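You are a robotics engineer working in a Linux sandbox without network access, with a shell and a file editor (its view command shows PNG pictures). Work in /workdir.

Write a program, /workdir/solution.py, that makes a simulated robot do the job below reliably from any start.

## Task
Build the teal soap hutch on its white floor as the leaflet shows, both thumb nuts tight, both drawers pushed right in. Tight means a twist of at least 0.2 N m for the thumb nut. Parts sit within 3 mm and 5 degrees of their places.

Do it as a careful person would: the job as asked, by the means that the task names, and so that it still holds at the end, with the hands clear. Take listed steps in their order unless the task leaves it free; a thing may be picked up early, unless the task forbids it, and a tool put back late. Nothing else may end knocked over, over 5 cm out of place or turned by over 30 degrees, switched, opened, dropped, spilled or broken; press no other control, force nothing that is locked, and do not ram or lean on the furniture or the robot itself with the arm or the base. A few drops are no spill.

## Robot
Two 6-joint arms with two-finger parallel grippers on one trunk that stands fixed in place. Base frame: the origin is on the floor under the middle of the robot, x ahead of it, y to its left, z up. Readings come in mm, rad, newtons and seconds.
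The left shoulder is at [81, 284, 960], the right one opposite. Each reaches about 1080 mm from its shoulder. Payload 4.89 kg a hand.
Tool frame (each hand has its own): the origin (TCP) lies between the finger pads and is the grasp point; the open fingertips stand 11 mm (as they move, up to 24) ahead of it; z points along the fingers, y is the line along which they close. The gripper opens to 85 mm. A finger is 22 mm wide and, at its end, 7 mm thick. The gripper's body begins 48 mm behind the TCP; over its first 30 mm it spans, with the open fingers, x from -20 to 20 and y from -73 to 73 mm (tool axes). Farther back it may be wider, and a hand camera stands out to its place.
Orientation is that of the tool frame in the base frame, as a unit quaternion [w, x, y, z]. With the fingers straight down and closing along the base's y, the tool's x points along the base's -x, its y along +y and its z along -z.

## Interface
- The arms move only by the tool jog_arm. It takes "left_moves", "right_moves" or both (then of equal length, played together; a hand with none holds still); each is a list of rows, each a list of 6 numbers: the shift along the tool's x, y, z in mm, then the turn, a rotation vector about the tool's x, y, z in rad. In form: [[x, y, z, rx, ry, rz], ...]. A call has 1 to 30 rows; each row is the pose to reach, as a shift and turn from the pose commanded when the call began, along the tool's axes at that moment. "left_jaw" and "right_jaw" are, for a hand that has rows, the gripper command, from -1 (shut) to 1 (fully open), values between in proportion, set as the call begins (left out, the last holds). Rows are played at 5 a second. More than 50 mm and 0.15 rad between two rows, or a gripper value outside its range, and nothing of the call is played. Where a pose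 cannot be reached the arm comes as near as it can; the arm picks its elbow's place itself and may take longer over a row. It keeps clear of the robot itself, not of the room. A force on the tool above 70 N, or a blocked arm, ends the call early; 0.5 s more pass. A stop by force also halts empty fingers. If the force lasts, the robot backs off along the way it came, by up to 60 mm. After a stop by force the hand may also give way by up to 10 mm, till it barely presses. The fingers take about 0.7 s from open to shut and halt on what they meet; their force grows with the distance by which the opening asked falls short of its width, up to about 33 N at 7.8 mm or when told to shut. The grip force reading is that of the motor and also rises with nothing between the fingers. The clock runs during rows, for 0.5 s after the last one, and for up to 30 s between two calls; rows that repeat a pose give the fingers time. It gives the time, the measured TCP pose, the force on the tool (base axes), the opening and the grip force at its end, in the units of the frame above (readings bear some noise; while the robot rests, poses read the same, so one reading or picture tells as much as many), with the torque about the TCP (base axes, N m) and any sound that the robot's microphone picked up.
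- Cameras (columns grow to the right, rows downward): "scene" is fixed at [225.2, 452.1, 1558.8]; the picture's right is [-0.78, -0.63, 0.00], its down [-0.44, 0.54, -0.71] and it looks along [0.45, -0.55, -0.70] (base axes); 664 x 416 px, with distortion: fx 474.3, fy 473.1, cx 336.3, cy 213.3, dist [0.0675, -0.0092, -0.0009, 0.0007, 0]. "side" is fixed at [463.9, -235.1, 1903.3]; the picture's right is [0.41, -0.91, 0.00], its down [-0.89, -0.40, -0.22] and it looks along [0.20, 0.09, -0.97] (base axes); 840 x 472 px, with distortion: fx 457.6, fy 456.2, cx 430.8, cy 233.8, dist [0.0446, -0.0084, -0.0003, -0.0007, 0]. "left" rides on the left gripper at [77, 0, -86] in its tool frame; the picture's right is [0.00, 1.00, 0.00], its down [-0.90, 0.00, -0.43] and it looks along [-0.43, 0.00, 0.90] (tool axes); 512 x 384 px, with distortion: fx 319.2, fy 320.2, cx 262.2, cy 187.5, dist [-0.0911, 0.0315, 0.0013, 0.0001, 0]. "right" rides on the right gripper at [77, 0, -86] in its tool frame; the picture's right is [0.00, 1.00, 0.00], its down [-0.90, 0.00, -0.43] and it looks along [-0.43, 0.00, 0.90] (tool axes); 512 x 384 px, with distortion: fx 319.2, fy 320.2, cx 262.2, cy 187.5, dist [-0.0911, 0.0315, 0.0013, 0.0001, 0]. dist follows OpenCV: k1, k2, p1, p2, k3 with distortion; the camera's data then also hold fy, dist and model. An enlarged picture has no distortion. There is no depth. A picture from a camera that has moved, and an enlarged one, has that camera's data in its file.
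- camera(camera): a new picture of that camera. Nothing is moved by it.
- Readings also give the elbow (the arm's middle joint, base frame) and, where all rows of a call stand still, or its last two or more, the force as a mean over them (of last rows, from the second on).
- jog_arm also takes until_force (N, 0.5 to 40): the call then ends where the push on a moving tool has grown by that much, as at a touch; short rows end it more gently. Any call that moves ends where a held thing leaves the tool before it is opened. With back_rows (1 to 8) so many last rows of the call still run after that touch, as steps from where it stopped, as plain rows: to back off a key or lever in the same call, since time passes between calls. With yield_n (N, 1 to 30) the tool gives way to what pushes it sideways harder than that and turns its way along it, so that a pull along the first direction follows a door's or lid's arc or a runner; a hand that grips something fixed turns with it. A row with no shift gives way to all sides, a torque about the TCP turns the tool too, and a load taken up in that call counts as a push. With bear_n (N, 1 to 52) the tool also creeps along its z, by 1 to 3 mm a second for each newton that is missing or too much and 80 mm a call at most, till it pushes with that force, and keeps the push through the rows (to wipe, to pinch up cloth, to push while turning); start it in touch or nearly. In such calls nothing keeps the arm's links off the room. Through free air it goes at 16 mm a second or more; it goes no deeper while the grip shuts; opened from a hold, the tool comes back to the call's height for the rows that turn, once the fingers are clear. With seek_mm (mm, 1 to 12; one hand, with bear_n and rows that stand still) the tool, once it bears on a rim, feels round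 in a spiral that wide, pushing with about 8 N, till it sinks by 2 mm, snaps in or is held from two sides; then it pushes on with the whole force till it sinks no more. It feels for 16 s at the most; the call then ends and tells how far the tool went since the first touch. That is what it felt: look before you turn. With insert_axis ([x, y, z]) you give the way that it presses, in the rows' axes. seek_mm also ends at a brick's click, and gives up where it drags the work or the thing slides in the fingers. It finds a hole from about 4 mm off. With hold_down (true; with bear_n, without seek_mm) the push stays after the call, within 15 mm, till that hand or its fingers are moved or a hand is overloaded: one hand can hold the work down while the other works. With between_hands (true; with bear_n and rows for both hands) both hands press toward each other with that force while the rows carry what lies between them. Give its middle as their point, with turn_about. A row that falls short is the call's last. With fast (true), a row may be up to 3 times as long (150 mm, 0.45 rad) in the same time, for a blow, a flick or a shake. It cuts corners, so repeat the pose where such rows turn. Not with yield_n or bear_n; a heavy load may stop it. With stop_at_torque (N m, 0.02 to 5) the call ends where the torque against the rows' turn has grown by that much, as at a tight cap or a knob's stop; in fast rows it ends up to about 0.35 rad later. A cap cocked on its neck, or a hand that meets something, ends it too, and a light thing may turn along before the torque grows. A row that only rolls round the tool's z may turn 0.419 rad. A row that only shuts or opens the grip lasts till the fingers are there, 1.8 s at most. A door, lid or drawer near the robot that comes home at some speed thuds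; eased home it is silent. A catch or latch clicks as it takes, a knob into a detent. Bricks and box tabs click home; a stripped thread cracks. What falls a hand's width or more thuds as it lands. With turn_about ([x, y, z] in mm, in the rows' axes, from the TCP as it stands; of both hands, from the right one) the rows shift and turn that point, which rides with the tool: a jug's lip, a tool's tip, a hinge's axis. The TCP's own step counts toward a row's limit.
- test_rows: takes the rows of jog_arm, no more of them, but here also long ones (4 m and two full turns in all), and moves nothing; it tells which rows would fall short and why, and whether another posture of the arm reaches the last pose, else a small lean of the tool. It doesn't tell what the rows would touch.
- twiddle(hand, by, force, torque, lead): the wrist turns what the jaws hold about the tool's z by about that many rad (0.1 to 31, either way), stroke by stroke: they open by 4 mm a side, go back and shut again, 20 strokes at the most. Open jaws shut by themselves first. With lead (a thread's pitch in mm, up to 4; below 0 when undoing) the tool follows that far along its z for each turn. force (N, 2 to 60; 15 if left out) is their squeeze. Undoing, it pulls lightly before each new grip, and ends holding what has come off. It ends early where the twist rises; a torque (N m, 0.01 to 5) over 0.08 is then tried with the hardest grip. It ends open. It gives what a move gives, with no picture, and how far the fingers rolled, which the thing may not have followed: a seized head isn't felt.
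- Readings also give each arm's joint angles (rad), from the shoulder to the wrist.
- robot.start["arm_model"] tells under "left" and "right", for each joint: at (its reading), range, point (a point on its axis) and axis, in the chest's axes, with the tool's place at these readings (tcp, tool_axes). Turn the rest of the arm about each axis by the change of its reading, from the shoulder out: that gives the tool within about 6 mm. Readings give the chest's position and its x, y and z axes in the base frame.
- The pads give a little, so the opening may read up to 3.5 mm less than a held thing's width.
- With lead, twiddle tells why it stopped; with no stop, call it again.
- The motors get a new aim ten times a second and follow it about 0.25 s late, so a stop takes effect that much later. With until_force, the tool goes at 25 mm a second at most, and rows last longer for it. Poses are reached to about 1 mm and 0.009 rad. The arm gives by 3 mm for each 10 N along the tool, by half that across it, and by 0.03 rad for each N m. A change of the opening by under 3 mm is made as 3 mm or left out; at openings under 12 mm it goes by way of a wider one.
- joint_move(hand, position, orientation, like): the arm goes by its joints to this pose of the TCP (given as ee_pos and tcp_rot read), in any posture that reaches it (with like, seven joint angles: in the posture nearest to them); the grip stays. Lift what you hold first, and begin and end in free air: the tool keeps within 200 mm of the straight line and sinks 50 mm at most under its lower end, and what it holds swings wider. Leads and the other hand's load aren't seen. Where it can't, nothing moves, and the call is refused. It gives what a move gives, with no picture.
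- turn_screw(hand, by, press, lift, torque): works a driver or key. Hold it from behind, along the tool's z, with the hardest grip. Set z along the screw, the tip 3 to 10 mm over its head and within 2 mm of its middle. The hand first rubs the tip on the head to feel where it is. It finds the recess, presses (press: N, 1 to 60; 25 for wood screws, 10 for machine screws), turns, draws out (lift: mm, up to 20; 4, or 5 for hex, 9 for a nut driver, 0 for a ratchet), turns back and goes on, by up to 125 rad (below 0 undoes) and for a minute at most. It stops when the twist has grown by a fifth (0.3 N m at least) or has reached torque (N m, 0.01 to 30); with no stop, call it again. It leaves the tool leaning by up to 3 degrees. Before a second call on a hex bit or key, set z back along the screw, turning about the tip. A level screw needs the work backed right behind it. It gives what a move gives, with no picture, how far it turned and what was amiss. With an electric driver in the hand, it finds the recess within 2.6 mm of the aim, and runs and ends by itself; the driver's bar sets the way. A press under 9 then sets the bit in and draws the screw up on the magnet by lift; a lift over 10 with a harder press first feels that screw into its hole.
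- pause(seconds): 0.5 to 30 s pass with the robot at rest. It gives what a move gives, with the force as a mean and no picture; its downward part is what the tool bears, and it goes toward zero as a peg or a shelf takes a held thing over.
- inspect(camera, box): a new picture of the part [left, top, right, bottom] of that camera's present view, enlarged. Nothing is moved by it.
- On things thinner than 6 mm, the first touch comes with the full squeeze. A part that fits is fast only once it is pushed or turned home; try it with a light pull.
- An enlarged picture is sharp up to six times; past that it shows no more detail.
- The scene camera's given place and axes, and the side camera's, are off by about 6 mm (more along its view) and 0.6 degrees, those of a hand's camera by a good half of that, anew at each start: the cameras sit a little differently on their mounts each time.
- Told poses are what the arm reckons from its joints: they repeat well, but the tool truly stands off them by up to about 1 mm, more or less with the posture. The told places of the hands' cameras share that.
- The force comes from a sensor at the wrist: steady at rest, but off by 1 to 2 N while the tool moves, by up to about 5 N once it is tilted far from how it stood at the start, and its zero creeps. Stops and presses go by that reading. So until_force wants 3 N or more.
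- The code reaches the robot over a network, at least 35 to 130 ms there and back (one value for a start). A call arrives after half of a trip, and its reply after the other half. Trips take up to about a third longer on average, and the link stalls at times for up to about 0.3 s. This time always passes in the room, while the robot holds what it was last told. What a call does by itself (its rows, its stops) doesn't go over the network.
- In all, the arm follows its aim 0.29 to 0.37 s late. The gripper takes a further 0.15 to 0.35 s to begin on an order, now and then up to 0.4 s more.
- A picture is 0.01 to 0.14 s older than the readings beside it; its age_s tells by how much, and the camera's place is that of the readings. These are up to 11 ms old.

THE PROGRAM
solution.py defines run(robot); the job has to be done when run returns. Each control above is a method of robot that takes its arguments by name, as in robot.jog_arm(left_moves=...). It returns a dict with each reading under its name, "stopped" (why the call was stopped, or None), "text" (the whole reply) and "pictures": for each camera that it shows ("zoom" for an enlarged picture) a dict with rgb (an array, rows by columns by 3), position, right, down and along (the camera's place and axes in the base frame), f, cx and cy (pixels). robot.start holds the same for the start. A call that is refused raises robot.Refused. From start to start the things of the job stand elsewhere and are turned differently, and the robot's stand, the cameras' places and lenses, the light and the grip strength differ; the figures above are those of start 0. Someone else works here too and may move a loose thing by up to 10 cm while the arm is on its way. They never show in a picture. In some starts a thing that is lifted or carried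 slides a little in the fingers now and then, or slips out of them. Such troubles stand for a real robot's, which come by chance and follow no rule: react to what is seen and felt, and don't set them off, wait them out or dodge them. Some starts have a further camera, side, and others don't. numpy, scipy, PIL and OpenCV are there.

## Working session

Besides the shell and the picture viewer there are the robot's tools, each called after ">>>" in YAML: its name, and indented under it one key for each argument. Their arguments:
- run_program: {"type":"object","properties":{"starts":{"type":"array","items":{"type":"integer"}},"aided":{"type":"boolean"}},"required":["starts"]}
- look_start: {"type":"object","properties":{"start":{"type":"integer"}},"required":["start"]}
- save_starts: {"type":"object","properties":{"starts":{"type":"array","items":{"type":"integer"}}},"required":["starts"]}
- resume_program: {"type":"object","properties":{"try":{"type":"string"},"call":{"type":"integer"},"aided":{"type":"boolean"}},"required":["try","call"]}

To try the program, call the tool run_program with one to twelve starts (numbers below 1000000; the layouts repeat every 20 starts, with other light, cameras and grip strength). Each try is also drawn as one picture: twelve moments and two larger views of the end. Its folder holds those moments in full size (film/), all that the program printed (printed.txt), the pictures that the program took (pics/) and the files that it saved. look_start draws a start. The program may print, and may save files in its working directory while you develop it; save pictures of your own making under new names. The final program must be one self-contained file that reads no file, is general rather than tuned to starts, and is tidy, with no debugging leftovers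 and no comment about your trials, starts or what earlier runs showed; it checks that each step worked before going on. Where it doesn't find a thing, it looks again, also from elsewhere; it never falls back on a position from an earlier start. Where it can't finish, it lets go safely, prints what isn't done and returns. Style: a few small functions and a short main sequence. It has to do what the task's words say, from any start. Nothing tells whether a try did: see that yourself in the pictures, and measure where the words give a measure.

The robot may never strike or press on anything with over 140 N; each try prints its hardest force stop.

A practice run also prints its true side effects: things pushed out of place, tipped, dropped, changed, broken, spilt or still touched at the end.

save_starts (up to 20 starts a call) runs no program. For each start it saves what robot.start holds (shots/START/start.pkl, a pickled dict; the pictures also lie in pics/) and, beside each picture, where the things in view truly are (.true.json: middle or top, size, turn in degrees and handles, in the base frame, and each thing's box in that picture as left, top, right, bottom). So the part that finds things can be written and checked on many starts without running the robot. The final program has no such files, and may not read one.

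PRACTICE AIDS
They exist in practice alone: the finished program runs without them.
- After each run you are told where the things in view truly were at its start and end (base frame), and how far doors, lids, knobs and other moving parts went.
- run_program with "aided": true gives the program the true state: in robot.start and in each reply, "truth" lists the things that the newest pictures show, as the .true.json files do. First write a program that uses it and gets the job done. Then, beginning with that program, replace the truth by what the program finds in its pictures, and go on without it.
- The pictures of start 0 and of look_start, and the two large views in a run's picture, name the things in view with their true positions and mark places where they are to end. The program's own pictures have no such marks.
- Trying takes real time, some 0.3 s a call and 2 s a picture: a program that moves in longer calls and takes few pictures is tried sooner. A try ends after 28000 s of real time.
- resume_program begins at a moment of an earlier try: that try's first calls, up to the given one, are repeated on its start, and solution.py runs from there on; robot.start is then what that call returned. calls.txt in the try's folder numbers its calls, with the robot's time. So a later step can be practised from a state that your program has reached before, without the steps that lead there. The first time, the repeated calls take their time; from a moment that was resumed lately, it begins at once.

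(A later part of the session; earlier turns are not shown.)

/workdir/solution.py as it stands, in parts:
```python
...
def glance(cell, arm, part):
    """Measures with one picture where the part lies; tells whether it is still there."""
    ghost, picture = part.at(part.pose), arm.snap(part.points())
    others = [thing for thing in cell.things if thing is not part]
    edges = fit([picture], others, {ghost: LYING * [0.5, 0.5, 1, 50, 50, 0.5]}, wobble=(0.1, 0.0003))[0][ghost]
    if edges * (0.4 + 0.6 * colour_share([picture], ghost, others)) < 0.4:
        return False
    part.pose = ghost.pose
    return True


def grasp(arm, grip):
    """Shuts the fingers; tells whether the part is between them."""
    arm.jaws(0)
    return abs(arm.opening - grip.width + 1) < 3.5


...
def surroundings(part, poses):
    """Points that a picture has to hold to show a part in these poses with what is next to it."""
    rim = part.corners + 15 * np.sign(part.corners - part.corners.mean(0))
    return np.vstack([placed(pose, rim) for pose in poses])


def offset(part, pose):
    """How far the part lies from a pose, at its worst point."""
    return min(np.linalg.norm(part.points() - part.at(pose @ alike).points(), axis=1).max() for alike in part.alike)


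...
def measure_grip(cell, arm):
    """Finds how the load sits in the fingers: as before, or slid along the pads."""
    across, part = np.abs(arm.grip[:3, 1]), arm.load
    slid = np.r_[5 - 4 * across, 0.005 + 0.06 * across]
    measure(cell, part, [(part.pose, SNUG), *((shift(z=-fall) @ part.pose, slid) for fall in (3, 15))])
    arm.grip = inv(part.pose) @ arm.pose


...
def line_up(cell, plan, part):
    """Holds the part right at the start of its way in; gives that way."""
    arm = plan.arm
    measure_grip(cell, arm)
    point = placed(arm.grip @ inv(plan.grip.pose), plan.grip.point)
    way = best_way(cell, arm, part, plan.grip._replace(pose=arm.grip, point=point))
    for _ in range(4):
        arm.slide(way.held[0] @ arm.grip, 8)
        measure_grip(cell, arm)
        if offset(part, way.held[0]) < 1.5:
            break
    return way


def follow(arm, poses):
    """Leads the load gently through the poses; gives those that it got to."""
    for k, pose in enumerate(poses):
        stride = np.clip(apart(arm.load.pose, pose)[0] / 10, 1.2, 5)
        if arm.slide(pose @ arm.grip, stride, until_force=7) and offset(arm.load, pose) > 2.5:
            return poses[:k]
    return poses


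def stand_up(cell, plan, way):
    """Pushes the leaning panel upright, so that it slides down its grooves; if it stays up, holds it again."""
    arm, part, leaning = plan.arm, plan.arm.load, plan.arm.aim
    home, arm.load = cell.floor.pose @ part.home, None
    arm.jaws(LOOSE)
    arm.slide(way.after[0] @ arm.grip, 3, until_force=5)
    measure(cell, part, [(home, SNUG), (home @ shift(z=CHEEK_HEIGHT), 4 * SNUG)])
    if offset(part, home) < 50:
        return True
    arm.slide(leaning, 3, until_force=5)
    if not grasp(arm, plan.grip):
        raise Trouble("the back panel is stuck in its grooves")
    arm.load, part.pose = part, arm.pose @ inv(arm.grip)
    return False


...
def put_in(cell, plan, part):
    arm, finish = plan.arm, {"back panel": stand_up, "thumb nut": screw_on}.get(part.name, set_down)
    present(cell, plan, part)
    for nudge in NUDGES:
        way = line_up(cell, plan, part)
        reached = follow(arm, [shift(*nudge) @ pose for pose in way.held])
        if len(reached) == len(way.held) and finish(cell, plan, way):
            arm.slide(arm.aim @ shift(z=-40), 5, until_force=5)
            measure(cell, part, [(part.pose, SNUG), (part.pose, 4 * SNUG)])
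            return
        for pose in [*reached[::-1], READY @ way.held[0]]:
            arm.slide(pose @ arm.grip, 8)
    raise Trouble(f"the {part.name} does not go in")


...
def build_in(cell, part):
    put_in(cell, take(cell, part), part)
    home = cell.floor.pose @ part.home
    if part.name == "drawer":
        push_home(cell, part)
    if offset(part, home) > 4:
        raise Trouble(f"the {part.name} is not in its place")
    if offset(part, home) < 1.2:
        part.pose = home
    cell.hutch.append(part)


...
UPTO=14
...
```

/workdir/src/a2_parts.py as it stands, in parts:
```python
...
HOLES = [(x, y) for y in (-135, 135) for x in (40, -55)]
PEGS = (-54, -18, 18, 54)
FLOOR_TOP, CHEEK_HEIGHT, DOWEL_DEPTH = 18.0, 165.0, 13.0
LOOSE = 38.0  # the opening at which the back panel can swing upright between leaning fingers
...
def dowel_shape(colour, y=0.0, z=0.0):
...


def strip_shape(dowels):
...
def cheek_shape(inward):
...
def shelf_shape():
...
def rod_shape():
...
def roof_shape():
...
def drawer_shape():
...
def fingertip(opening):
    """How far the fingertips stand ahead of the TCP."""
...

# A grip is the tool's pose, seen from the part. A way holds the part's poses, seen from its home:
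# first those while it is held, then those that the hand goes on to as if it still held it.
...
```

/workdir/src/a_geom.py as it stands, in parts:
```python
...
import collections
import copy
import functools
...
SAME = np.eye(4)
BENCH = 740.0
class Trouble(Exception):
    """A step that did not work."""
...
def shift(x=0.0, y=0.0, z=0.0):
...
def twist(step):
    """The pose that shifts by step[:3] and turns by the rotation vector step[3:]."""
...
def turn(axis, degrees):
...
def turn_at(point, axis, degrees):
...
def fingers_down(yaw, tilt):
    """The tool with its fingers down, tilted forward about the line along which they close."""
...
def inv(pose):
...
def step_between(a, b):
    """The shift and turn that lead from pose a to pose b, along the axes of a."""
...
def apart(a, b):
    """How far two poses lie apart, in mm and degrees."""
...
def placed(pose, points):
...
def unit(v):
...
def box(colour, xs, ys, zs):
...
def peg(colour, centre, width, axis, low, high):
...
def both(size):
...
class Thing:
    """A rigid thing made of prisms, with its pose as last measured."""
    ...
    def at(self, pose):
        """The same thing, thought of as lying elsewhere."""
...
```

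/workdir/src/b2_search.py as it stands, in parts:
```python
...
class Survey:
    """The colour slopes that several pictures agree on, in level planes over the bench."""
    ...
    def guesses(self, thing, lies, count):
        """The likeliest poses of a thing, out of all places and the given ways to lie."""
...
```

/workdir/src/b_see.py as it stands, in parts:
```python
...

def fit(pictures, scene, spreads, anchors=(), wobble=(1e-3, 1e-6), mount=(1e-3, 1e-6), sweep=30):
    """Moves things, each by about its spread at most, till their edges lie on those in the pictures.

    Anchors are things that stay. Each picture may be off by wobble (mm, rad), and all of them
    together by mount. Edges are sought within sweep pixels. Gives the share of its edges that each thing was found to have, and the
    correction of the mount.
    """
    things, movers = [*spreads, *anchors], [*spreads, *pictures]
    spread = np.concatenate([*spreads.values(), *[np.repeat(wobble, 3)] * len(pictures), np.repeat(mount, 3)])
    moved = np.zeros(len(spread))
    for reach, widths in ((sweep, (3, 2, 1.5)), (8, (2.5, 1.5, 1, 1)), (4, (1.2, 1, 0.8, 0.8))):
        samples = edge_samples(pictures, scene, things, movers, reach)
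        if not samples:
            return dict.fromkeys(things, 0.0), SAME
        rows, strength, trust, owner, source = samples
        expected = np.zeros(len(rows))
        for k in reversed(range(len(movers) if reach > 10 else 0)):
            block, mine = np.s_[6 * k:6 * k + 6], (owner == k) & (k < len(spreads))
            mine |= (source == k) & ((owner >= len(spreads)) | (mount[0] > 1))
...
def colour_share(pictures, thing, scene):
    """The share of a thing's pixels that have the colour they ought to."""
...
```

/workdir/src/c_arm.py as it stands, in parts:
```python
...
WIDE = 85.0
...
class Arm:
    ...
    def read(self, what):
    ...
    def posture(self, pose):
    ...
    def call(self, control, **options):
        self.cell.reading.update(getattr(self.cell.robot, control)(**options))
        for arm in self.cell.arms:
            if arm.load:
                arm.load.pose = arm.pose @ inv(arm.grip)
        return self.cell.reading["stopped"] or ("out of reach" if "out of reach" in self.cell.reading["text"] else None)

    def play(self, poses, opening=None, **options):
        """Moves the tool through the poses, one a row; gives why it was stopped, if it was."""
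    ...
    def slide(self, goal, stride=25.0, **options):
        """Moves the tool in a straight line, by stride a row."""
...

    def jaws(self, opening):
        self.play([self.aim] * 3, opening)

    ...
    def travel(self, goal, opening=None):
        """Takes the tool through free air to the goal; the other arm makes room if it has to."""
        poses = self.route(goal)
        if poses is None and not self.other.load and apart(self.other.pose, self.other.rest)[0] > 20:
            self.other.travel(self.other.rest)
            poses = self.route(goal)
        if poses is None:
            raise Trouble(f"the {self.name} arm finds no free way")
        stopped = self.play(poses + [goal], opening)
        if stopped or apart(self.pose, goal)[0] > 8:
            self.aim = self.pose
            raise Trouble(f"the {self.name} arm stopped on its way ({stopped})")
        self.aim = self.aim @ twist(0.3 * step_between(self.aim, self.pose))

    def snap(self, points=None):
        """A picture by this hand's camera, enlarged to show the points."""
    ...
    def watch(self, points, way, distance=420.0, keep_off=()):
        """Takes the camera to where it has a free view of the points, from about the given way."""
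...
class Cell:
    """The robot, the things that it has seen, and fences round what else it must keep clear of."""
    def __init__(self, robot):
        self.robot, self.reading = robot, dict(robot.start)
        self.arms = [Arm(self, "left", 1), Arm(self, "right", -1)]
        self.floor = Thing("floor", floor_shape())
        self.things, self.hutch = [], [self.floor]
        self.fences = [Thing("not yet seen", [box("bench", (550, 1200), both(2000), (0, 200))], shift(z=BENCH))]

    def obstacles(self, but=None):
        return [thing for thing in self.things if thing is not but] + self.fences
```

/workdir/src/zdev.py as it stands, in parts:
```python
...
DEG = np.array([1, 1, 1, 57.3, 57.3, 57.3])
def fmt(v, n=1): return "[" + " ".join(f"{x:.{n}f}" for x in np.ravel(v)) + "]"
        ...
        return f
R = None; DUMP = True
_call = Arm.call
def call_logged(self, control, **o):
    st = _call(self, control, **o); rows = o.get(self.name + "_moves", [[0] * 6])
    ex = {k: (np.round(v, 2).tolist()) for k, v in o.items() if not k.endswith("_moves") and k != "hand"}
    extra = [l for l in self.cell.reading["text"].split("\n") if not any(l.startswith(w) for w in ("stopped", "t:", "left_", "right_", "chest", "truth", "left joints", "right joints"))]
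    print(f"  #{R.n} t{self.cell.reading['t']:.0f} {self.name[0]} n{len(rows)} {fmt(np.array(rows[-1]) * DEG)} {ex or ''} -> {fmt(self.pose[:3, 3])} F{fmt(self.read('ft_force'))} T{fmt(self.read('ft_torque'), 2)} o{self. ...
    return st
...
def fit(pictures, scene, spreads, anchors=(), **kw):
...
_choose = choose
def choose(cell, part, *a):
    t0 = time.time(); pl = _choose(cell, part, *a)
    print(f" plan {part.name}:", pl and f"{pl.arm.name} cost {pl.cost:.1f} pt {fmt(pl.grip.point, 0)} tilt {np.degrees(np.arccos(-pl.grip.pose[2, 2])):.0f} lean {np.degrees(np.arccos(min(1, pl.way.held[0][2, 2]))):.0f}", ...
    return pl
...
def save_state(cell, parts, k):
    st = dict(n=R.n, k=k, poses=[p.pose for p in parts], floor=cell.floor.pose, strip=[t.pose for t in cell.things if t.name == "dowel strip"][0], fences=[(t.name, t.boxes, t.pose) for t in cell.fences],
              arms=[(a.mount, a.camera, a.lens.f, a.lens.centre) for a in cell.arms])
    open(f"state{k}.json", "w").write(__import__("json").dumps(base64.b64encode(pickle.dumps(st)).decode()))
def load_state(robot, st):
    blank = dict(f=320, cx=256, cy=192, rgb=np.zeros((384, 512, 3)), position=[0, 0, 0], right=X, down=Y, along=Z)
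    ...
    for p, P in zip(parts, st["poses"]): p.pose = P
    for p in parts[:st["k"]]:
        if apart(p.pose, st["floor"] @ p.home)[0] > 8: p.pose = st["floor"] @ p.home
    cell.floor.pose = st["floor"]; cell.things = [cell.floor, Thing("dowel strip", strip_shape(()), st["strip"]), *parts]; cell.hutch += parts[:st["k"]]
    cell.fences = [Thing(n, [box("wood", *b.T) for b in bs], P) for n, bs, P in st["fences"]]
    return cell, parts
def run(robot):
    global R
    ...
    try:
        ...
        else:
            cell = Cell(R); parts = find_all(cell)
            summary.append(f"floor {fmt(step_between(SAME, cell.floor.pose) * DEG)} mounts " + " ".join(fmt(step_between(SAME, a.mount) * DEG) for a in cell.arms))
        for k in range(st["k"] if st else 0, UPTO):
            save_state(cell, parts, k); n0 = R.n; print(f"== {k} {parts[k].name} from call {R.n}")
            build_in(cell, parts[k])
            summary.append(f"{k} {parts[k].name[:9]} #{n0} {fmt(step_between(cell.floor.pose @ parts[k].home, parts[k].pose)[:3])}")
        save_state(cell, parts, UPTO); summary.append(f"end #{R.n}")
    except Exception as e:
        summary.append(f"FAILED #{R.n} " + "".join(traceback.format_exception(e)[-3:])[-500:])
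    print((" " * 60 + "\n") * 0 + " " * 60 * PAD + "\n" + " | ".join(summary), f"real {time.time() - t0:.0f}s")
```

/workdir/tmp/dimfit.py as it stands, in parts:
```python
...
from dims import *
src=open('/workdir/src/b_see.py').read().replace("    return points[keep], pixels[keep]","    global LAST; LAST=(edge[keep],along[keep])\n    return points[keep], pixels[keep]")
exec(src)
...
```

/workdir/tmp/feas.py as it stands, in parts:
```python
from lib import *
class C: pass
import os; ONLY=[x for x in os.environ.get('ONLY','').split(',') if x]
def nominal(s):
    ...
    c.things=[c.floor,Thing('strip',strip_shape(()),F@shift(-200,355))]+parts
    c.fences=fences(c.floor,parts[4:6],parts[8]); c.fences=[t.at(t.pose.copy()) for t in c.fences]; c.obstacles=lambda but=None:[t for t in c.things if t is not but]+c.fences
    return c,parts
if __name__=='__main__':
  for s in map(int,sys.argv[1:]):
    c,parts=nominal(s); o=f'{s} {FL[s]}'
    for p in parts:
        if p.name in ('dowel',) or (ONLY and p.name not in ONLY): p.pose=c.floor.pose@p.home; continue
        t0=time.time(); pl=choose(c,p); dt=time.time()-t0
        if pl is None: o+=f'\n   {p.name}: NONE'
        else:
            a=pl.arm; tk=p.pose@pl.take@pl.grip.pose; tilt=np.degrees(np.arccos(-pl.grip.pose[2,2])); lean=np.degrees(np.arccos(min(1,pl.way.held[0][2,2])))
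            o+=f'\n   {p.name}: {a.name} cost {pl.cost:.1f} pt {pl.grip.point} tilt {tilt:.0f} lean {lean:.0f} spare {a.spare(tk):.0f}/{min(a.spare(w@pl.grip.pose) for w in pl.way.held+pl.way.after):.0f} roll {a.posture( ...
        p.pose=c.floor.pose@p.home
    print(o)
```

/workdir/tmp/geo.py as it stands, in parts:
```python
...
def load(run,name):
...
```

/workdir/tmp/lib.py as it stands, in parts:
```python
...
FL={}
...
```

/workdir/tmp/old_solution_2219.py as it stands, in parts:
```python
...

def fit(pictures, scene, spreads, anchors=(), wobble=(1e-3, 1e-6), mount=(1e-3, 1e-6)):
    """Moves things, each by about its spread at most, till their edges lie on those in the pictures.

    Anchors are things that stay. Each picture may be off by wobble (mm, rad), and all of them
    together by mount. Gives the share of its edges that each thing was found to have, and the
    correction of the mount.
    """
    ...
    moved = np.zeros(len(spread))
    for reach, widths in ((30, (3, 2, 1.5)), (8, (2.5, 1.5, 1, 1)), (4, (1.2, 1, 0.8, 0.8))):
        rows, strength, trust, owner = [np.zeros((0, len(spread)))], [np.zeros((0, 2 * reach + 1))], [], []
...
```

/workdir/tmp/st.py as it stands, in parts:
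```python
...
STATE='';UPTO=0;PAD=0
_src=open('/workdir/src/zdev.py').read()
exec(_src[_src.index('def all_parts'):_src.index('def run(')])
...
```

```bash
cd /workdir; cp -r src tmp/src_v1; python - <<'EOF'
import re
def sub(f, a, b, n=1):
    s=open(f).read(); assert s.count(a)>=1, (f,a); open(f,'w').write(s.replace(a,b) if n==0 else s.replace(a,b,n))
# ---- parts: goals
s=open('src/a2_parts.py').read()
i=s.index('# A grip is the tool'); 
s=s[:i]+'''# A grip is the tool's pose, seen from the part. A goal is a place for a part, with a function that gives
# the ways in for a grip, and one that ends the job there. A way holds the part's poses, seen from the goal:
# first those while it is held, then those that the hand goes on to as if it still held it.
Grip = collections.namedtuple("Grip", "cost pose width point")
Goal = collections.namedtuple("Goal", "pose ways finish")
Way = collections.namedtuple("Way", "cost held after", defaults=[()])


def pinches(points, yaw, width, tilts, cost=0.0):
    """Grips whose fingertips cross one of the points, the first being the best; yaw 0 closes along y."""
    return [Grip(cost + 0.3 * k + (tilt / 40) ** 2, shift(*point) @ fingers_down(yaw + flip, tilt)
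                 @ shift(-np.clip(0.3 * tilt, -11, 11), 0, -fingertip(width)), width, np.array(point, float))
            for k, point in enumerate(points) for flip in (0, 180) for tilt in tilts]


def spins(axis, step, span=360):
    return [turn(axis, angle) for angle in range(0, span, step)]


def flat(height=0.0, step=5, span=360):
    """The ways in which a thing may stand on the bench."""
    return [shift(z=BENCH + height) @ spin for spin in spins(Z, step, span)]


class Part(Thing):
    """A thing to build in.

    lies are the ways in which it may lie, and rise lifts it out of there. home is its goal.
    alike are the turns that leave it looking the same.
    """

    def __init__(self, name, solids, lies, rise, grips, home, alike=(SAME,)):
        super().__init__(name, solids)
        self.lies, self.rise, self.grips, self.home, self.alike = lies, rise, grips, home, alike


def from_above(height):
    return lambda grip: [Way(0, [shift(z=height), shift(z=height - 12), SAME])]


def from_front(start, height, end):
    return lambda grip: [Way(0, [*(shift(-x, 0, height) for x in (start, start - 16, end + 10, end)), shift(-end)])]


def panel_ways(grip):
    """The arms are too short to hold the panel upright over its grooves. It is set into their mouths
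    leaning, drawn against their front walls, and then pushed upright by the loosened fingers."""
    steps = [shift(x, 0, CHEEK_HEIGHT + z) for x, z in ((2, 8), (2, -1.5), (-1, -3.5), (0, -3))]
    return [Way(lean / 3, [step @ turn_at(-3 * X, Y, -lean) for step in steps[:3]],
                [steps[3] @ turn_at(grip.point, Y, -lean - 15) @ shift((LOOSE - grip.width) / 2)]) for lean in range(9, 28, 3)]


def roof_ways(grip):
    """The holes have play enough for the roof to lean a little."""
    return [Way(lean / 2, [shift(z=z) @ turn_at((-37.5, 0, 0), Y, -lean) for z in (31, 19, 0)]) for lean in (0, 2, 4)]


def rod_ways(grip):
    return [Way(roll / 40, [shift(z=z) @ turn(Y, -roll) for z in (20, 0)]) for roll in (0, 15, 30, 45)]


def nut_ways(grip):
    """The hand screws the nut down in strokes, the longer the better."""
    return [Way(120 / half, [shift(z=z) @ turn(Z, half) for z in (16, 7)], [turn(Z, half * k) for k in (1, 0.5, 0, -0.5, -1)])
            for half in (30, 45, 60)]


def dowel(hole):
    return Part("dowel", [dowel_shape("wood")], flat(5, span=1), 30, pinches([(0, 0, 17)], 0, 8, range(-40, 41, 10))[:9],
                Goal(shift(*hole, FLOOR_TOP - DOWEL_DEPTH), from_above(DOWEL_DEPTH + 6), set_down), spins(Z, 15))


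def cheek(name, side):
    return Part(name, cheek_shape(-side), flat(5), 45,
                pinches([(14, 0, 126), (-15, 0, 74), (-32, 0, 68)], 0, 15, range(-60, 61, 10)),
                Goal(shift(0, 135 * side, FLOOR_TOP), from_above(35 - DOWEL_DEPTH + 6), set_down))


def panel():
    grips = [grip for y in range(-60, 61, 20)
             for grip in pinches([(0, y, 126), (0, y, 136)], 90, 6, range(-70, 71, 10), (y / 30) ** 2)]
    return Part("back panel", [box("white", both(6), both(265), (0, 162.5))], flat(5, span=180), 45, grips,
                Goal(shift(73.8, 0, FLOOR_TOP), panel_ways, stand_up), spins(Z, 180))


def shelf():
    return Part("shelf", shelf_shape(), flat(), 30, pinches([(x, 0, 13) for x in (0, 15, -15, 30, -25)], 0, 9, range(-30, 31, 10)),
                Goal(shift(-7, 0, FLOOR_TOP + 60), from_front(163, 4, 0), set_down))


def rod():
    grips = [grip for y in (0, -30, 30) for grip in pinches([(0, y, -9)], 90, 9.5, range(-40, 41, 10), abs(y) / 30)]
    return Part("rod", rod_shape(), flat(29, 3, 180), 30, grips,
                Goal(shift(-60, 0, FLOOR_TOP + 91.5), rod_ways, set_down), spins(Z, 180))


def roof():
    grips = [grip for y in range(-90, 91, 30) for point, width, cost in (((33, y, 19), 9, 0), ((0, y, 3.5), 75, 1))
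             for grip in pinches([point], 90, width, range(-50, 51, 10), cost + (y / 40) ** 2)]
    return Part("roof", roof_shape(), flat(step=4), 30, grips, Goal(shift(47.5, 0, FLOOR_TOP + CHEEK_HEIGHT), roof_ways, set_down))


def nut(side):
    return Part("thumb nut", [peg("bronze", (0, 0), 27, 2, 0, 15), peg("brass", (0, 0), 27, 2, 15, 16)], flat(span=1), 30,
                pinches([(0, 0, 4)], 0, 27, range(-40, 41, 10))[:9],
                Goal(shift(35, 135 * side, FLOOR_TOP + CHEEK_HEIGHT + 15), nut_ways, screw_on), spins(Z, 15))


def drawer(side):
    return Part("drawer", drawer_shape(), flat(), 30, pinches([(-72.5, y, 24) for y in (25, -25)], 90, 9, range(-30, 31, 10)),
                Goal(shift(-7, 65.75 * side, FLOOR_TOP), from_front(163, 3, 60), push_home))
'''
open('src/a2_parts.py','w').write(s)
# ---- see: drop sweep
sub('src/b_see.py',', mount=(1e-3, 1e-6), sweep=30):',', mount=(1e-3, 1e-6)):')
sub('src/b_see.py','''together by mount. Edges are sought within sweep pixels. Gives the share of its edges that each thing was found to have, and the
    correction of the mount.''','''together by mount. Gives the share of its edges that each thing was found to have, and the
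    correction of the mount.''')
sub('src/b_see.py','((sweep, (3, 2, 1.5))','((30, (3, 2, 1.5))')
open('src/b_see.py','a').write('''

def likeness(pictures, thing, scene, spread, anchors=(), wobble=(1e-3, 1e-6)):
    """Fits a copy of the thing to the pictures; gives how well it fits, from 0 to 1, and its pose."""
    ghost, views = thing.at(thing.pose), [copy.copy(picture) for picture in pictures]
    edges = fit(views, scene, {ghost: spread}, anchors, wobble)[0][ghost]
    return edges * (0.4 + 0.6 * colour_share(views, ghost, scene)), ghost.pose
''')
# ---- arm
sub('src/c_arm.py','''        self.cell.reading.update(getattr(self.cell.robot, control)(**options))
        for arm in self.cell.arms:
            if arm.load:
                arm.load.pose = arm.pose @ inv(arm.grip)
        return self.cell.reading["stopped"] or ("out of reach" if "out of reach" in self.cell.reading["text"] else None)
''','''        reading = self.cell.reading
        reading.update(getattr(self.cell.robot, control)(**options))
        for arm in self.cell.arms:
            if arm.load and arm.opening < 2:
                part, arm.load, self.aim = arm.load, None, self.pose
                raise Trouble(f"the {part.name} slipped out of the fingers")
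            if arm.load:
                arm.load.pose = arm.pose @ inv(arm.grip)
        return reading["stopped"] or ("out of reach" if "out of reach" in reading["text"] else None)
''')
sub('src/c_arm.py','''    def obstacles(self, but=None):
        return [thing for thing in self.things if thing is not but] + self.fences
''','''    def others(self, but):
        return [thing for thing in self.things if thing is not but]

    def obstacles(self, but=None):
        return self.others(but) + self.fences
''')
EOF
cat > src/d_plan.py <<'EOF'


# ---------------------------------------------------------------- choosing a hand and a grip

STAND_OFF = 70.0
READY = shift(-15, 0, 28)  # leaves room for a part that has slid down in the fingers
Plan = collections.namedtuple("Plan", "cost arm grip take goal way")


def wider(grip):
    return min(grip.width + 14, WIDE)


def strain(arm, poses, near, opening, things):
    """What it costs to go through poses at the edge of the reach, and through near close to things."""
    spare = np.array([arm.spare(pose) for pose in poses])
    if spare.min() < 4:
        return np.inf
    gaps = np.concatenate([arm.gaps(pose, opening, things) for pose in near])
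    return np.exp(2 - spare / 14).sum() + np.exp(0.5 - gaps / 4).sum() if gaps.min() > 0.5 else np.inf


def best_take(cell, arm, part, grip):
    """The least strain of taking the part, and the turn that leaves it alike to do it with."""
    options = []
    for alike in part.alike:
        pose = part.pose @ alike @ grip.pose
        near = [pose, pose @ shift(z=-30), pose @ shift(z=-STAND_OFF)]
        options.append((strain(arm, near + [shift(z=part.rise) @ pose], near, wider(grip), cell.obstacles()), alike))
    return min(options, key=lambda option: option[0])


def best_way(cell, arm, part, grip, goal):
    """The easiest way to the goal for a part in this grip, in the base frame."""
    options = []
    for alike, way in itertools.product(part.alike, goal.ways(grip)):
        held, after = ([goal.pose @ pose @ alike for pose in poses] for poses in way[1:])
        near = [pose @ grip.pose for pose in held + after]
        near.append(near[-1] @ shift(z=-40))
        cost = way.cost + strain(arm, near + [READY @ near[0]], near, wider(grip), cell.obstacles(part))
        options.append(Way(cost, held, after))
    return min(options, key=lambda way: way.cost)


def choose(cell, part, goal, most=np.inf):
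    """The easiest plan to take a part from where it lies to the goal, or None."""
    best = Plan(most, None, None, None, None, None)
    for grip, arm in itertools.product(sorted(part.grips, key=lambda grip: grip.cost), cell.arms):
        cost, take = best_take(cell, arm, part, grip) if grip.cost < best.cost else (np.inf, None)
        if grip.cost + cost < best.cost:
            way = best_way(cell, arm, part, grip, goal)
            best = min(best, Plan(grip.cost + cost + way.cost, arm, grip, take, goal, way), key=lambda plan: plan.cost)
    return best if best.arm else None


@contextlib.contextmanager
def imagined(poses):
    """Thinks of things as lying elsewhere for a while."""
    real = {thing: thing.pose for thing in poses}
    for thing, pose in poses.items():
        thing.pose = pose
    yield
    for thing, pose in real.items():
        thing.pose = pose


def spots(cell, part):
    """Free places on the bench for a part, those near it and square to the hutch first."""
    options = []
    for x, y, angle in itertools.product(range(-200, 201, 20), range(-240, 241, 40), range(-90, 91, 45)):
        pose = shift(part.pose[0, 3] + x, part.pose[1, 3] + y, BENCH) @ turn(Z, angle)
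        points = part.at(pose).points()
        if (cell.span[0] < points[:, :2]).all() and (points[:, :2] < cell.span[1]).all():
            options.append((np.hypot(x, y) + abs(angle) + 2 * x, len(options), pose, points))
    for _, _, pose, points in sorted(options):
        if all(thing.distance(points).min() > 15 for thing in cell.obstacles(part)):
            yield Goal(pose, from_above(15), set_down)


def detour(cell, part, built=()):
    """A plan to lay the part at a place from which it can be built in, once these others are."""
    for spot in itertools.islice(spots(cell, part), 40):
        with imagined({part: spot.pose, **{other: other.home.pose for other in built}}):
            onward = choose(cell, part, part.home, 40)
        plan = onward and choose(cell, part, spot, 40)
        if plan:
            return plan
    raise Trouble(f"no hand gets at the {part.name}")
EOF
sed -i 's/^import copy$/import contextlib\nimport copy/' src/a_geom.py
cat > src/e_find.py <<'EOF'


# ---------------------------------------------------------------- finding the parts

LYING = np.array([4, 4, 0.3, 1e-4, 1e-4, 0.04])
SEEN = 0.4  # the likeness from which a thing counts as seen


def overview(cell):
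    """Pictures of the whole bench, by the arm that took them."""
    shots = {arm: [] for arm in cell.arms}
    for places in ((330, -260), (30, -560)):
        for arm, y in sorted(zip(cell.arms, places), key=lambda pair: -abs(pair[1])):
            arm.travel(shift(613, y, BENCH + 420) @ fingers_down(0, 12), WIDE)
        for arm in cell.arms:
            shots[arm].append(arm.snap())
    return shots


def overlap(thing, other):
    """Whether two things would fill the same room."""
    inner = np.vstack([thing.dots, thing.boxes.mean(1)])
    return other.distance(placed(thing.pose, inner)).min() < -2.5


def candidates(cell, survey, thing, lies):
    """Poses at which the thing may lie, each with how well it fits there; the best come first."""
    others = cell.others(thing)
    ghosts = [thing.at(guess) for guess in survey.guesses(thing, lies, 6)]
    found = [likeness(survey.pictures, ghost, others, LYING, wobble=(1.5, 0.004))
             for ghost in ghosts if not any(overlap(ghost, other) for other in others)]
    return sorted(found, key=lambda option: -option[0])


def find(cell, survey, thing, lies):
    options = candidates(cell, survey, thing, lies)
    if not options or options[0][0] < SEEN:
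        raise Trouble(f"the {thing.name} was not found")
    thing.pose = options[0][1]
    if thing not in cell.things:
        cell.things.append(thing)


def calibrate(cell, arm, pictures):
    """Finds how the camera sits on its hand, and with that more exactly where the things are."""
    spreads = {thing: LYING / 3 for thing in cell.things}
    arm.mount = arm.mount @ fit(pictures, [], spreads, wobble=(0.3, 0.0007), mount=(3, 0.006))[1]


def look_round(arm, thing):
    """Pictures of a thing and what stands round it, from several sides."""
    pictures = []
    for yaw, pitch, distance in ((0, 25, 260), (70, 50, 340), (0, 55, 420), (-70, 50, 340)):
        arm.watch(placed(thing.pose, thing.corners), fingers_down(yaw, pitch)[:3, 2], distance)
        pictures.append(arm.snap())
    return pictures


def find_all(cell):
    """Finds the floor and all parts; gives the parts in the leaflet's order."""
    shots = overview(cell)
    find(cell, Survey(sum(shots.values(), [])), cell.floor, flat())
    for arm in cell.arms:
        calibrate(cell, arm, shots[arm])
    survey = Survey(sum(shots.values(), []))
    strip, cheeks = Thing("dowel strip", strip_shape(PEGS)), [cheek("right cheek", -1), cheek("left cheek", 1)]
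    dowels, nuts, drawers = [dowel(hole) for hole in HOLES], [nut(-1), nut(1)], [drawer(1), drawer(-1)]
    back, board, bar, top = panel(), shelf(), rod(), roof()
    for part in (top, board, *drawers, back, *cheeks[::-1], bar, *nuts):
        find(cell, survey, part, part.lies)
    find(cell, survey, strip, flat(span=180))
    cell.fences = fences(cell.floor, cheeks, bar)
    for arm, middle in zip(cell.arms, (cheeks[0], cell.floor)):
        arm.other.travel(arm.other.rest)
        shots[arm] += look_round(arm, middle)
        for _ in range(2):
            calibrate(cell, arm, shots[arm])
    cell.things[cell.things.index(strip)] = Thing(strip.name, strip_shape(()), strip.pose)
    deal_out(dowels, [strip.pose @ shift(0, y, 5) for y in PEGS])
    deal_out(nuts, [part.pose for part in nuts])
    deal_out(drawers, [part.pose for part in drawers])
    cell.things += dowels
    return settle(cell, [*dowels, *cheeks, back, board, bar, top, *nuts, *drawers])


def settle(cell, parts):
    points = np.vstack([thing.points()[:, :2] for thing in cell.things])
    cell.span = points.min(0) - 15, points.max(0)
    for part in parts:
        part.home = part.home._replace(pose=cell.floor.pose @ part.home.pose)
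    return parts


def deal_out(parts, poses):
    """Parts that are alike keep their order from right to left."""
    for part, pose in zip(sorted(parts, key=lambda part: part.home.pose[1, 3]), sorted(poses, key=lambda pose: pose[1, 3])):
        part.pose = pose


def fences(floor, cheeks, bar):
    """The leaflet behind the floor, the floor's corner blocks, and the racks."""
    blocks = [box("wood", (60 * i, 103 * i), (125 * j, 168 * j), (0, 11)) for i in (-1, 1) for j in (-1, 1)]
    return [Thing("leaflet", [box("white", (200, 400), both(1400), (0, 280))], floor.pose), Thing("jig", blocks, floor.pose),
            Thing("rests", [box("wood", both(44), (82 * j, 102 * j), (-29, 4)) for j in (-1, 1)], bar.pose),
            *(Thing("comb", [box("wood", (-36, 66), (-26, 44), (-5, 33))], part.pose) for part in cheeks)]


def search(cell, part):
    """Looks the bench over for a part that is no longer where it was."""
    find(cell, Survey(sum(overview(cell).values(), [])), part, part.lies)
EOF
cat > src/f_build.py <<'EOF'


# ---------------------------------------------------------------- taking a part

def glance(cell, arm, part):
    """Measures with one picture where the part lies; tells whether it is still there."""
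    spread = LYING * [0.5, 0.5, 1, 50, 50, 0.5]
    score, pose = likeness([arm.snap(part.points())], part, cell.others(part), spread, wobble=(0.1, 0.0003))
    if score > SEEN:
        part.pose = pose
    return score > SEEN


def grasp(arm, grip):
    """Shuts the fingers; tells whether the part is between them."""
    arm.jaws(0)
    return abs(arm.opening - grip.width + 1) < 3.5


def take(cell, plan, part):
    arm, grip = plan.arm, plan.take @ plan.grip.pose
    arm.travel(part.pose @ grip @ shift(z=-STAND_OFF), wider(plan.grip))
    if not glance(cell, arm, part):
        raise Trouble(f"the {part.name} is not where it was")
    arm.slide(part.pose @ grip @ shift(z=-48))
    arm.slide(part.pose @ grip, 5, until_force=8)
    if not grasp(arm, plan.grip):
        arm.jaws(wider(plan.grip))
        raise Trouble(f"the fingers missed the {part.name}")
    part.pose = part.pose @ plan.take
    arm.load, arm.grip = part, inv(part.pose) @ arm.pose
    arm.slide(shift(z=part.rise) @ arm.aim, 10)


# ---------------------------------------------------------------- putting a part in

SNUG = np.array([1, 1, 1, 0.006, 0.006, 0.006])
CAMERA_PLAY = (1.0, 0.002)
NUDGES = [(0, 0), (0, 0), (0, 1), (0, -1), (1, 0), (-1, 0)]


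def surroundings(part, poses):
    """Points that a picture has to hold to show a part in these poses with what is next to it."""
    rim = part.corners + 15 * np.sign(part.corners - part.corners.mean(0))
    return np.vstack([placed(pose, rim) for pose in poses])


def offset(part, pose):
    """How far the part lies from a pose, at its worst point."""
    return min(np.linalg.norm(part.points() - part.at(pose @ alike).points(), axis=1).max() for alike in part.alike)


def measure(cell, part, guesses):
    """Measures the part against the hutch with both cameras; tells whether they saw it.

    Guesses are poses with their spreads, the likeliest first.
    """
    pictures = [arm.snap(surroundings(part, [pose for pose, _ in guesses])) for arm in cell.arms]
    options = []
    for pose, spread in guesses:
        score, pose = likeness(pictures, part.at(pose), cell.others(part), spread, cell.hutch, CAMERA_PLAY)
        options.append((score - 0.04 * bool(options), pose))
        if options[0][0] > 0.85:
            break
    score, part.pose = max(options, key=lambda option: option[0])
    return score > 0.7 * SEEN


def measure_grip(cell, arm):
    """Finds how the load sits in the fingers: as before, or slid along the pads."""
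    across, part = np.abs(arm.grip[:3, 1]), arm.load
    slid = np.r_[5 - 4 * across, 0.005 + 0.06 * across]
    measure(cell, part, [(part.pose, SNUG), *((shift(z=-fall) @ part.pose, slid) for fall in (3, 15))])
    arm.grip = inv(part.pose) @ arm.pose


def present(cell, plan, part):
    """Carries the part to near its goal, where the other hand's camera sees both."""
    arm, way = plan.arm, plan.way
    arm.travel(READY @ way.held[0] @ arm.grip)
    side = arm.pose[:3, 1] * np.sign(arm.pose[:3, 1] @ (part.pose[:3, 3] - arm.other.shoulder[:3, 3]))
    arm.other.watch(surroundings(part, [part.pose, plan.goal.pose]), unit(side * [1, 1, 0]) - 0.6 * Z,
                    keep_off=[pose @ arm.grip for pose in way.held + way.after])


def line_up(cell, plan, part):
    """Holds the part right at the start of its way in; gives that way."""
    arm = plan.arm
    measure_grip(cell, arm)
    point = placed(arm.grip @ inv(plan.grip.pose), plan.grip.point)
    way = best_way(cell, arm, part, plan.grip._replace(pose=arm.grip, point=point), plan.goal)
    for _ in range(4):
        arm.slide(way.held[0] @ arm.grip, 8)
        before = arm.grip
        measure_grip(cell, arm)
        if offset(part, arm.pose @ inv(before)) < 1.5:
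            break
    return way


def follow(arm, poses):
    """Leads the load gently through the poses; gives those that it got to."""
    for k, pose in enumerate(poses):
        stride = np.clip(apart(arm.load.pose, pose)[0] / 10, 1.2, 5)
        if arm.slide(pose @ arm.grip, stride, until_force=7) and offset(arm.load, pose) > 2.5:
            return poses[:k]
    return poses


def put_in(cell, plan, part):
    arm = plan.arm
    present(cell, plan, part)
    for nudge in NUDGES:
        way = line_up(cell, plan, part)
        reached = follow(arm, [shift(*nudge) @ pose for pose in way.held])
        if len(reached) == len(way.held) and plan.goal.finish(cell, plan, way):
            arm.slide(arm.aim @ shift(z=-40), 5, until_force=5)
            if not measure(cell, part, [(part.pose, SNUG), (part.pose, 4 * SNUG)]):
                raise Trouble(f"the {part.name} is not where it was put")
            return
        for pose in [*reached[::-1], READY @ way.held[0]]:
            arm.slide(pose @ arm.grip, 8)
    raise Trouble(f"the {part.name} does not go in")


# ---------------------------------------------------------------- the last touch for each kind of part

def set_down(cell, plan, way):
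    arm = plan.arm
    arm.slide(shift(z=-5) @ arm.aim, 1, until_force=4)
    arm.load = None
    arm.jaws(wider(plan.grip))
    return True


def stand_up(cell, plan, way):
    """Pushes the leaning panel upright, so that it slides down its grooves; if it stays up, holds it again."""
    arm, part, leaning = plan.arm, plan.arm.load, plan.arm.aim
    home, arm.load = plan.goal.pose, None
    arm.jaws(LOOSE)
    arm.slide(way.after[0] @ arm.grip, 3, until_force=5)
    measure(cell, part, [(home, SNUG), (home @ shift(z=CHEEK_HEIGHT), 4 * SNUG)])
    if offset(part, home) < 50:
        return True
    arm.slide(leaning, 3, until_force=5)
    if not grasp(arm, plan.grip):
        raise Trouble("the back panel is stuck in its grooves")
    arm.load, part.pose = part, arm.pose @ inv(arm.grip)
    return False


def screw_on(cell, plan, way):
    """Turns the nut down, stroke by stroke, till two strokes running meet the full twist."""
    arm, part = plan.arm, plan.arm.load
    arm.slide(shift(z=-6) @ arm.aim, 1, until_force=4)
    stroke = [a @ twist(step_between(a, b) * k / 4) @ arm.grip for a, b in zip(way.after, way.after[1:]) for k in range(4)]
    rise, arm.load, stops = shift(z=part.pose[2, 3] - way.after[0][2, 3] - 1), None, 0
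    for _ in range(int(3600 / apart(stroke[0], stroke[-1])[1])):
        stopped = arm.play([arm.aim] * 3 + [rise @ pose for pose in stroke], 0, stop_at_torque=0.3)
        if arm.opening < plan.grip.width - 6:
            break
        stops, rise = stops + 1 if stopped and "torque" in stopped else 0, SAME
        if stops == 2:
            part.pose = way.after[0]
            arm.jaws(wider(plan.grip))
            return True
        here = min(range(len(stroke)), key=lambda k: apart(stroke[k], arm.aim)[1])
        arm.play([arm.aim] * 3 + stroke[here::-1], wider(plan.grip))
        arm.sync()
    arm.jaws(wider(plan.grip))
    raise Trouble("the thumb nut does not get tight")


def push_home(cell, plan, way):
    """Lets the drawer go, half way in, and eases it home with the fingertips, one on each side of its knob."""
    arm, part, options = plan.arm, plan.arm.load, []
    set_down(cell, plan, way)
    arm.slide(arm.aim @ shift(z=-45), 10)
    for grip in pinches([(-80, 0, 24)], 0, 26, range(30, 71, 10)):
        near = [shift(-18) @ part.pose @ grip.pose, shift(-8) @ plan.goal.pose @ grip.pose]
        options.append((strain(arm, near, near, wider(grip), cell.obstacles(part)) + 99 * (near[0][0, 2] < 0), near, grip))
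    _, near, grip = min(options, key=lambda option: option[0])
    arm.travel(near[0] @ shift(z=-20), wider(grip))
    arm.slide(near[0], 10)
    arm.slide(near[1], 3, until_force=8)
    arm.slide(shift(16) @ arm.aim, 1.2, until_force=8)
    part.pose = plan.goal.pose
    return True


# ---------------------------------------------------------------- the job

def move(cell, plan, part):
    take(cell, plan, part)
    put_in(cell, plan, part)


def recover(cell, arm, part):
    """Draws the empty hand back and finds the part again."""
    arm.slide(arm.aim @ shift(z=-45), 5, until_force=5)
    search(cell, part)


def build_in(cell, part):
    """Gets the part into its place, starting afresh from wherever a mishap leaves it."""
    plan = None
    for _ in range(6):
        try:
            if not (plan and plan.arm.load):
                plan = choose(cell, part, part.home) or detour(cell, part)
                take(cell, plan, part)
            put_in(cell, plan, part)
        except Trouble as trouble:
            print(trouble)
            if plan is None:
                raise
            if not plan.arm.load:
                recover(cell, plan.arm, part)
        if not plan.arm.load and offset(part, part.home.pose) < 4:
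            if offset(part, part.home.pose) < 1.2:
                part.pose = part.home.pose
            return cell.hutch.append(part)
    raise Trouble(f"the {part.name} is not in its place")


def make_room(cell, parts):
    """Moves the roof if it lies so close to the floor that the growing hutch would bar the way to it."""
    k = [part.name for part in parts].index("roof")
    with imagined({part: part.home.pose for part in parts[:k]}):
        plan = choose(cell, parts[k], parts[k].home, 40)
    if plan is None:
        move(cell, detour(cell, parts[k], parts[:k]), parts[k])


def run(robot):
    cell = Cell(robot)
    parts = find_all(cell)
    make_room(cell, parts)
    for part in parts:
        build_in(cell, part)
    for arm in cell.arms:
        arm.travel(arm.rest, WIDE)
EOF
python - <<'EOF'
def sub(f, a, b, n=1):
    s=open(f).read(); assert s.count(a)>=1, (f,a); open(f,'w').write(s.replace(a,b) if n==0 else s.replace(a,b,n))
sub('/workdir/src/c_arm.py','''        self.aim = self.aim @ twist(0.3 * step_between(self.aim, self.pose))
''','''        self.sync()
''')
sub('/workdir/src/c_arm.py','''    def jaws(self, opening):''','''    def sync(self):
        """In free air the tool stands near its aim; this keeps the aim as reckoned from drifting."""
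        self.aim = self.aim @ twist(0.3 * step_between(self.aim, self.pose))

    def jaws(self, opening):''')
sub('/workdir/src/c_arm.py','''self.things, self.hutch = [], [self.floor]''','''self.things, self.hutch, self.span = [], [self.floor], None''')
z='/workdir/src/zdev.py'
sub(z,'''def choose(cell, part, *a):
    t0 = time.time(); pl = _choose(cell, part, *a)
    print(''','''def choose(cell, part, *a):
    t0 = time.time(); pl = _choose(cell, part, *a)
    if pl or len(a) < 2: print(''')
sub(z,'''    st = _call(self, control, **o); rows''','''    try: st = _call(self, control, **o)
    except Trouble as e:
        print(f"  #{R.n} LOST {e} at {fmt(self.pose[:3, 3])} {self.cell.reading['text'][:150]!r}", [l for l in self.cell.reading['text'].split("\\n") if "heard" in l]); EVENTS.append(f"LOST#{R.n}"); raise
    rows''')
sub(z,'R = None;','R = None; EVENTS = [];')
sub(z,'''    for p in parts[:st["k"]]:
        if apart(p.pose, st["floor"] @ p.home)[0] > 8: p.pose = st["floor"] @ p.home
''','')
sub(z,'''    return cell, parts
''','''    settle(cell, parts); cell.span = st.get("span", cell.span)
    return cell, parts
_recover = recover
def recover(cell, arm, part):
    EVENTS.append(f"rec {part.name[:7]}#{R.n}"); return _recover(cell, arm, part)
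_follow = follow
def follow(arm, poses):
    r = _follow(arm, poses)
    if len(r) < len(poses): EVENTS.append(f"jam {arm.load.name[:7]}#{R.n}")
    return r
_likeness = likeness
def likeness(pictures, *a, **k):
    r = _likeness(pictures, *a, **k)
    if len(pictures) <= 2: print(f"     like {r[0]:.2f}")
    return r
''')
sub(z,'st = dict(n=R.n, k=k,','st = dict(span=cell.span, n=R.n, k=k,')
sub(z,'''            summary.append(f"floor {fmt(step_between(SAME, cell.floor.pose) * DEG)} mounts " + " ".join(fmt(step_between(SAME, a.mount) * DEG) for a in cell.arms))
''','''            print(f"floor {fmt(step_between(SAME, cell.floor.pose) * DEG)} mounts " + " ".join(fmt(step_between(SAME, a.mount) * DEG) for a in cell.arms))
            print("== -1 room"); make_room(cell, parts)
''')
sub(z,'''            summary.append(f"{k} {parts[k].name[:9]} #{n0} {fmt(step_between(cell.floor.pose @ parts[k].home, parts[k].pose)[:3])}")
        save_state(cell, parts, UPTO); summary.append(f"end #{R.n}")''','''            summary.append(f"{k}#{n0}:{offset(parts[k], parts[k].home.pose):.1f}")
        save_state(cell, parts, UPTO)
        for arm in cell.arms: arm.travel(arm.rest, WIDE)
        summary.append(f"end #{R.n}")''')
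sub(z,'''" | ".join(summary),''','''" ".join(summary), "|", ", ".join(EVENTS),''')
sub(z,'[-3:])[-500:]','[-2:])[-260:]')
f='/workdir/tmp/feas.py'
sub(f,"class C: pass","class C(Cell):\n    def __init__(s): pass")
sub(f,"; c.obstacles=lambda but=None:[t for t in c.things if t is not but]+c.fences","; settle(c,parts)")
s=open(f).read(); s=s[:s.index("if __name__")]+'''if __name__=='__main__':
  for s in map(int,sys.argv[1:]):
    c,parts=nominal(s); o=f'{s} {FL[s]}'
    def show(p,pl):
        a=pl.arm; tk=p.pose@pl.take@pl.grip.pose; tilt=np.degrees(np.arccos(-pl.grip.pose[2,2])); lean=np.degrees(np.arccos(min(1,pl.way.held[0][2,2])))
        return f'{p.name}: {a.name[0]} c{pl.cost:.1f} {pl.grip.point} t{tilt:.0f} l{lean:.0f} sp{a.spare(tk):.0f}/{min(a.spare(w@pl.grip.pose) for w in pl.way.held+pl.way.after):.0f} roll {a.posture(tk)[5]:.0f}/{a.posture(pl.way.held[-1]@pl.grip.pose)[5]:.0f}'
    def move(cell,pl,p):
        global o
        o+=f'\\n   DETOUR {show(p,pl)} by {pl.goal.pose[:2,3]-p.pose[:2,3]} yaw {np.degrees(np.arctan2(pl.goal.pose[1,0],pl.goal.pose[0,0])):.0f} {time.time()-t0:.0f}s'; p.pose=pl.goal.pose
    import lib; lib.move=move
    t0=time.time()
    if not ONLY or 'roof' in ONLY: make_room(c,parts)
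    for p in parts:
        if p.name in ('dowel',) or (ONLY and p.name not in ONLY): p.pose=p.home.pose; continue
        t0=time.time(); pl=choose(c,p,p.home)
        if pl is None:
            try: move(c,detour(c,p),p); pl=choose(c,p,p.home)
            except Trouble: pass
        o+=f'\\n   {p.name}: NONE' if pl is None else f'\\n   {show(p,pl)} {time.time()-t0:.0f}s'
        p.pose=p.home.pose
    print(o,flush=True)
'''
open(f,'w').write(s)
EOF
cd tmp; (ONLY="roof,shelf,drawer" python feas.py 0 2 5 6 7 9 16 > f1.txt 2>&1 &  ONLY="roof,shelf,drawer" python feas.py 12 14 18 17 1 3 > f2.txt 2>&1; wait); cat f1.txt f2.txt
```

```text
0 (850, -130)
   shelf: r c1.2 [ 0.  0. 13.] t10 l0 sp108/122 roll 0/-12 0s
   roof: r c4.8 [0.  0.  3.5] t30 l0 sp252/41 roll -94/-93 2s
   drawer: r c1.2 [-72.5  25.   24. ] t0 l0 sp254/169 roll 101/70 0s
   drawer: r c1.1 [-72.5  25.   24. ] t0 l0 sp230/226 roll 32/-100 0s
2 (850, -80)
   shelf: r c6.2 [ 0.  0. 13.] t0 l0 sp77/27 roll 11/166 0s
   roof: r c7.0 [  0.  -30.    3.5] t30 l0 sp252/37 roll -94/-94 2s
   drawer: r c1.2 [-72.5  25.   24. ] t0 l0 sp266/142 roll 88/66 0s
   drawer: r c1.1 [-72.5  25.   24. ] t0 l0 sp265/207 roll 5/-104 0s
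5 (850, -280)
   DETOUR roof: r c0.8 [33.  0. 19.] t0 l0 sp238/295 roll 87/87 by [-60.   0.] yaw 0 3s
   shelf: r c1.2 [ 0.  0. 13.] t10 l0 sp103/163 roll 22/-0 0s
   roof: r c3.6 [0.  0.  3.5] t20 l0 sp246/49 roll -84/-84 2s
   drawer: r c1.2 [-72.5  25.   24. ] t0 l0 sp249/233 roll 112/82 0s
   drawer: r c1.1 [-72.5  25.   24. ] t0 l0 sp221/220 roll 10/-87 0s
Traceback (most recent call last):
  File "/workdir/tmp/feas.py", line 34, in <module>
    if not ONLY or 'roof' in ONLY: make_room(c,parts)
                                   ~~~~~~~~~^^^^^^^^^
  File "/workdir/src/f_build.py", line 232, in make_room
    move(cell, detour(cell, parts[k], parts[:k]), parts[k])
               ~~~~~~^^^^^^^^^^^^^^^^^^^^^^^^^^^
  File "/workdir/src/d_plan.py", line 88, in detour
    raise Trouble(f"no hand gets at the {part.name}")
lib.Trouble: no hand gets at the roof
Traceback (most recent call last):
  File "/workdir/tmp/feas.py", line 34, in <module>
    if not ONLY or 'roof' in ONLY: make_room(c,parts)
                                   ~~~~~~~~~^^^^^^^^^
  File "/workdir/src/f_build.py", line 232, in make_room
    move(cell, detour(cell, parts[k], parts[:k]), parts[k])
               ~~~~~~^^^^^^^^^^^^^^^^^^^^^^^^^^^
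  File "/workdir/src/d_plan.py", line 88, in detour
    raise Trouble(f"no hand gets at the {part.name}")
lib.Trouble: no hand gets at the roof
```

```bash
cd /workdir/tmp; cat > t1.py <<'EOF'
from feas import *
for s in (6,12,9,14):
    c,parts=nominal(s); p=parts[9]; print(s,p.pose[:2,3]-c.floor.pose[:2,3],c.span,[q.pose[:2,3] for q in parts[10:]])
    for spot in itertools.islice(spots(c,p),6):
        with imagined({p: spot.pose, **{o: o.home.pose for o in parts[:9]}}): on=choose(c,p,p.home)
        pl=choose(c,p,spot)
        print(spot.pose[:2,3]-p.pose[:2,3],round(np.degrees(np.arctan2(spot.pose[1,0],spot.pose[0,0]))),on and on.cost,pl and pl.cost)
EOF
python t1.py
```

```text
6 [-143.  -14.] (array([ 602.6, -615.4]), array([999., 355.])) [array([631.,  70.]), array([638., 121.]), array([ 719.5, -325. ]), array([ 701.7, -518.5])]
12 [-141.    0.] (array([ 648.1, -690.4]), array([1049.,  255.])) [array([679., -73.]), array([756., 114.]), array([ 759.5, -415.7]), array([ 757.4, -606. ])]
9 [-154.   -4.] (array([ 613.8, -703.7]), array([1001.5,  305. ])) [array([646.,  52.]), array([694., 135.]), array([ 728.5, -367.6]), array([ 723. , -590.9])]
[-40.   0.] 0 4.807907689942166 0.7918865207024146
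[-20.   0.] 0 4.904713727807504 0.7929802457605916
14 [-148.   18.] (array([ 602.5, -823.6]), array([999., 155.])) [array([631., -71.]), array([716.,  65.]), array([ 731.5, -525.4]), array([ 714.7, -729.5])]
[-60.   0.] 0 3.6065135949987805 0.8650740632787706
[-60. -40.] 0 3.6065137839871704 0.8650740680825628
[-40.   0.] 0 3.6091253917731643 0.865113747020698
[-20.   0.] 0 3.9275947202471406 0.8693926696009614
```

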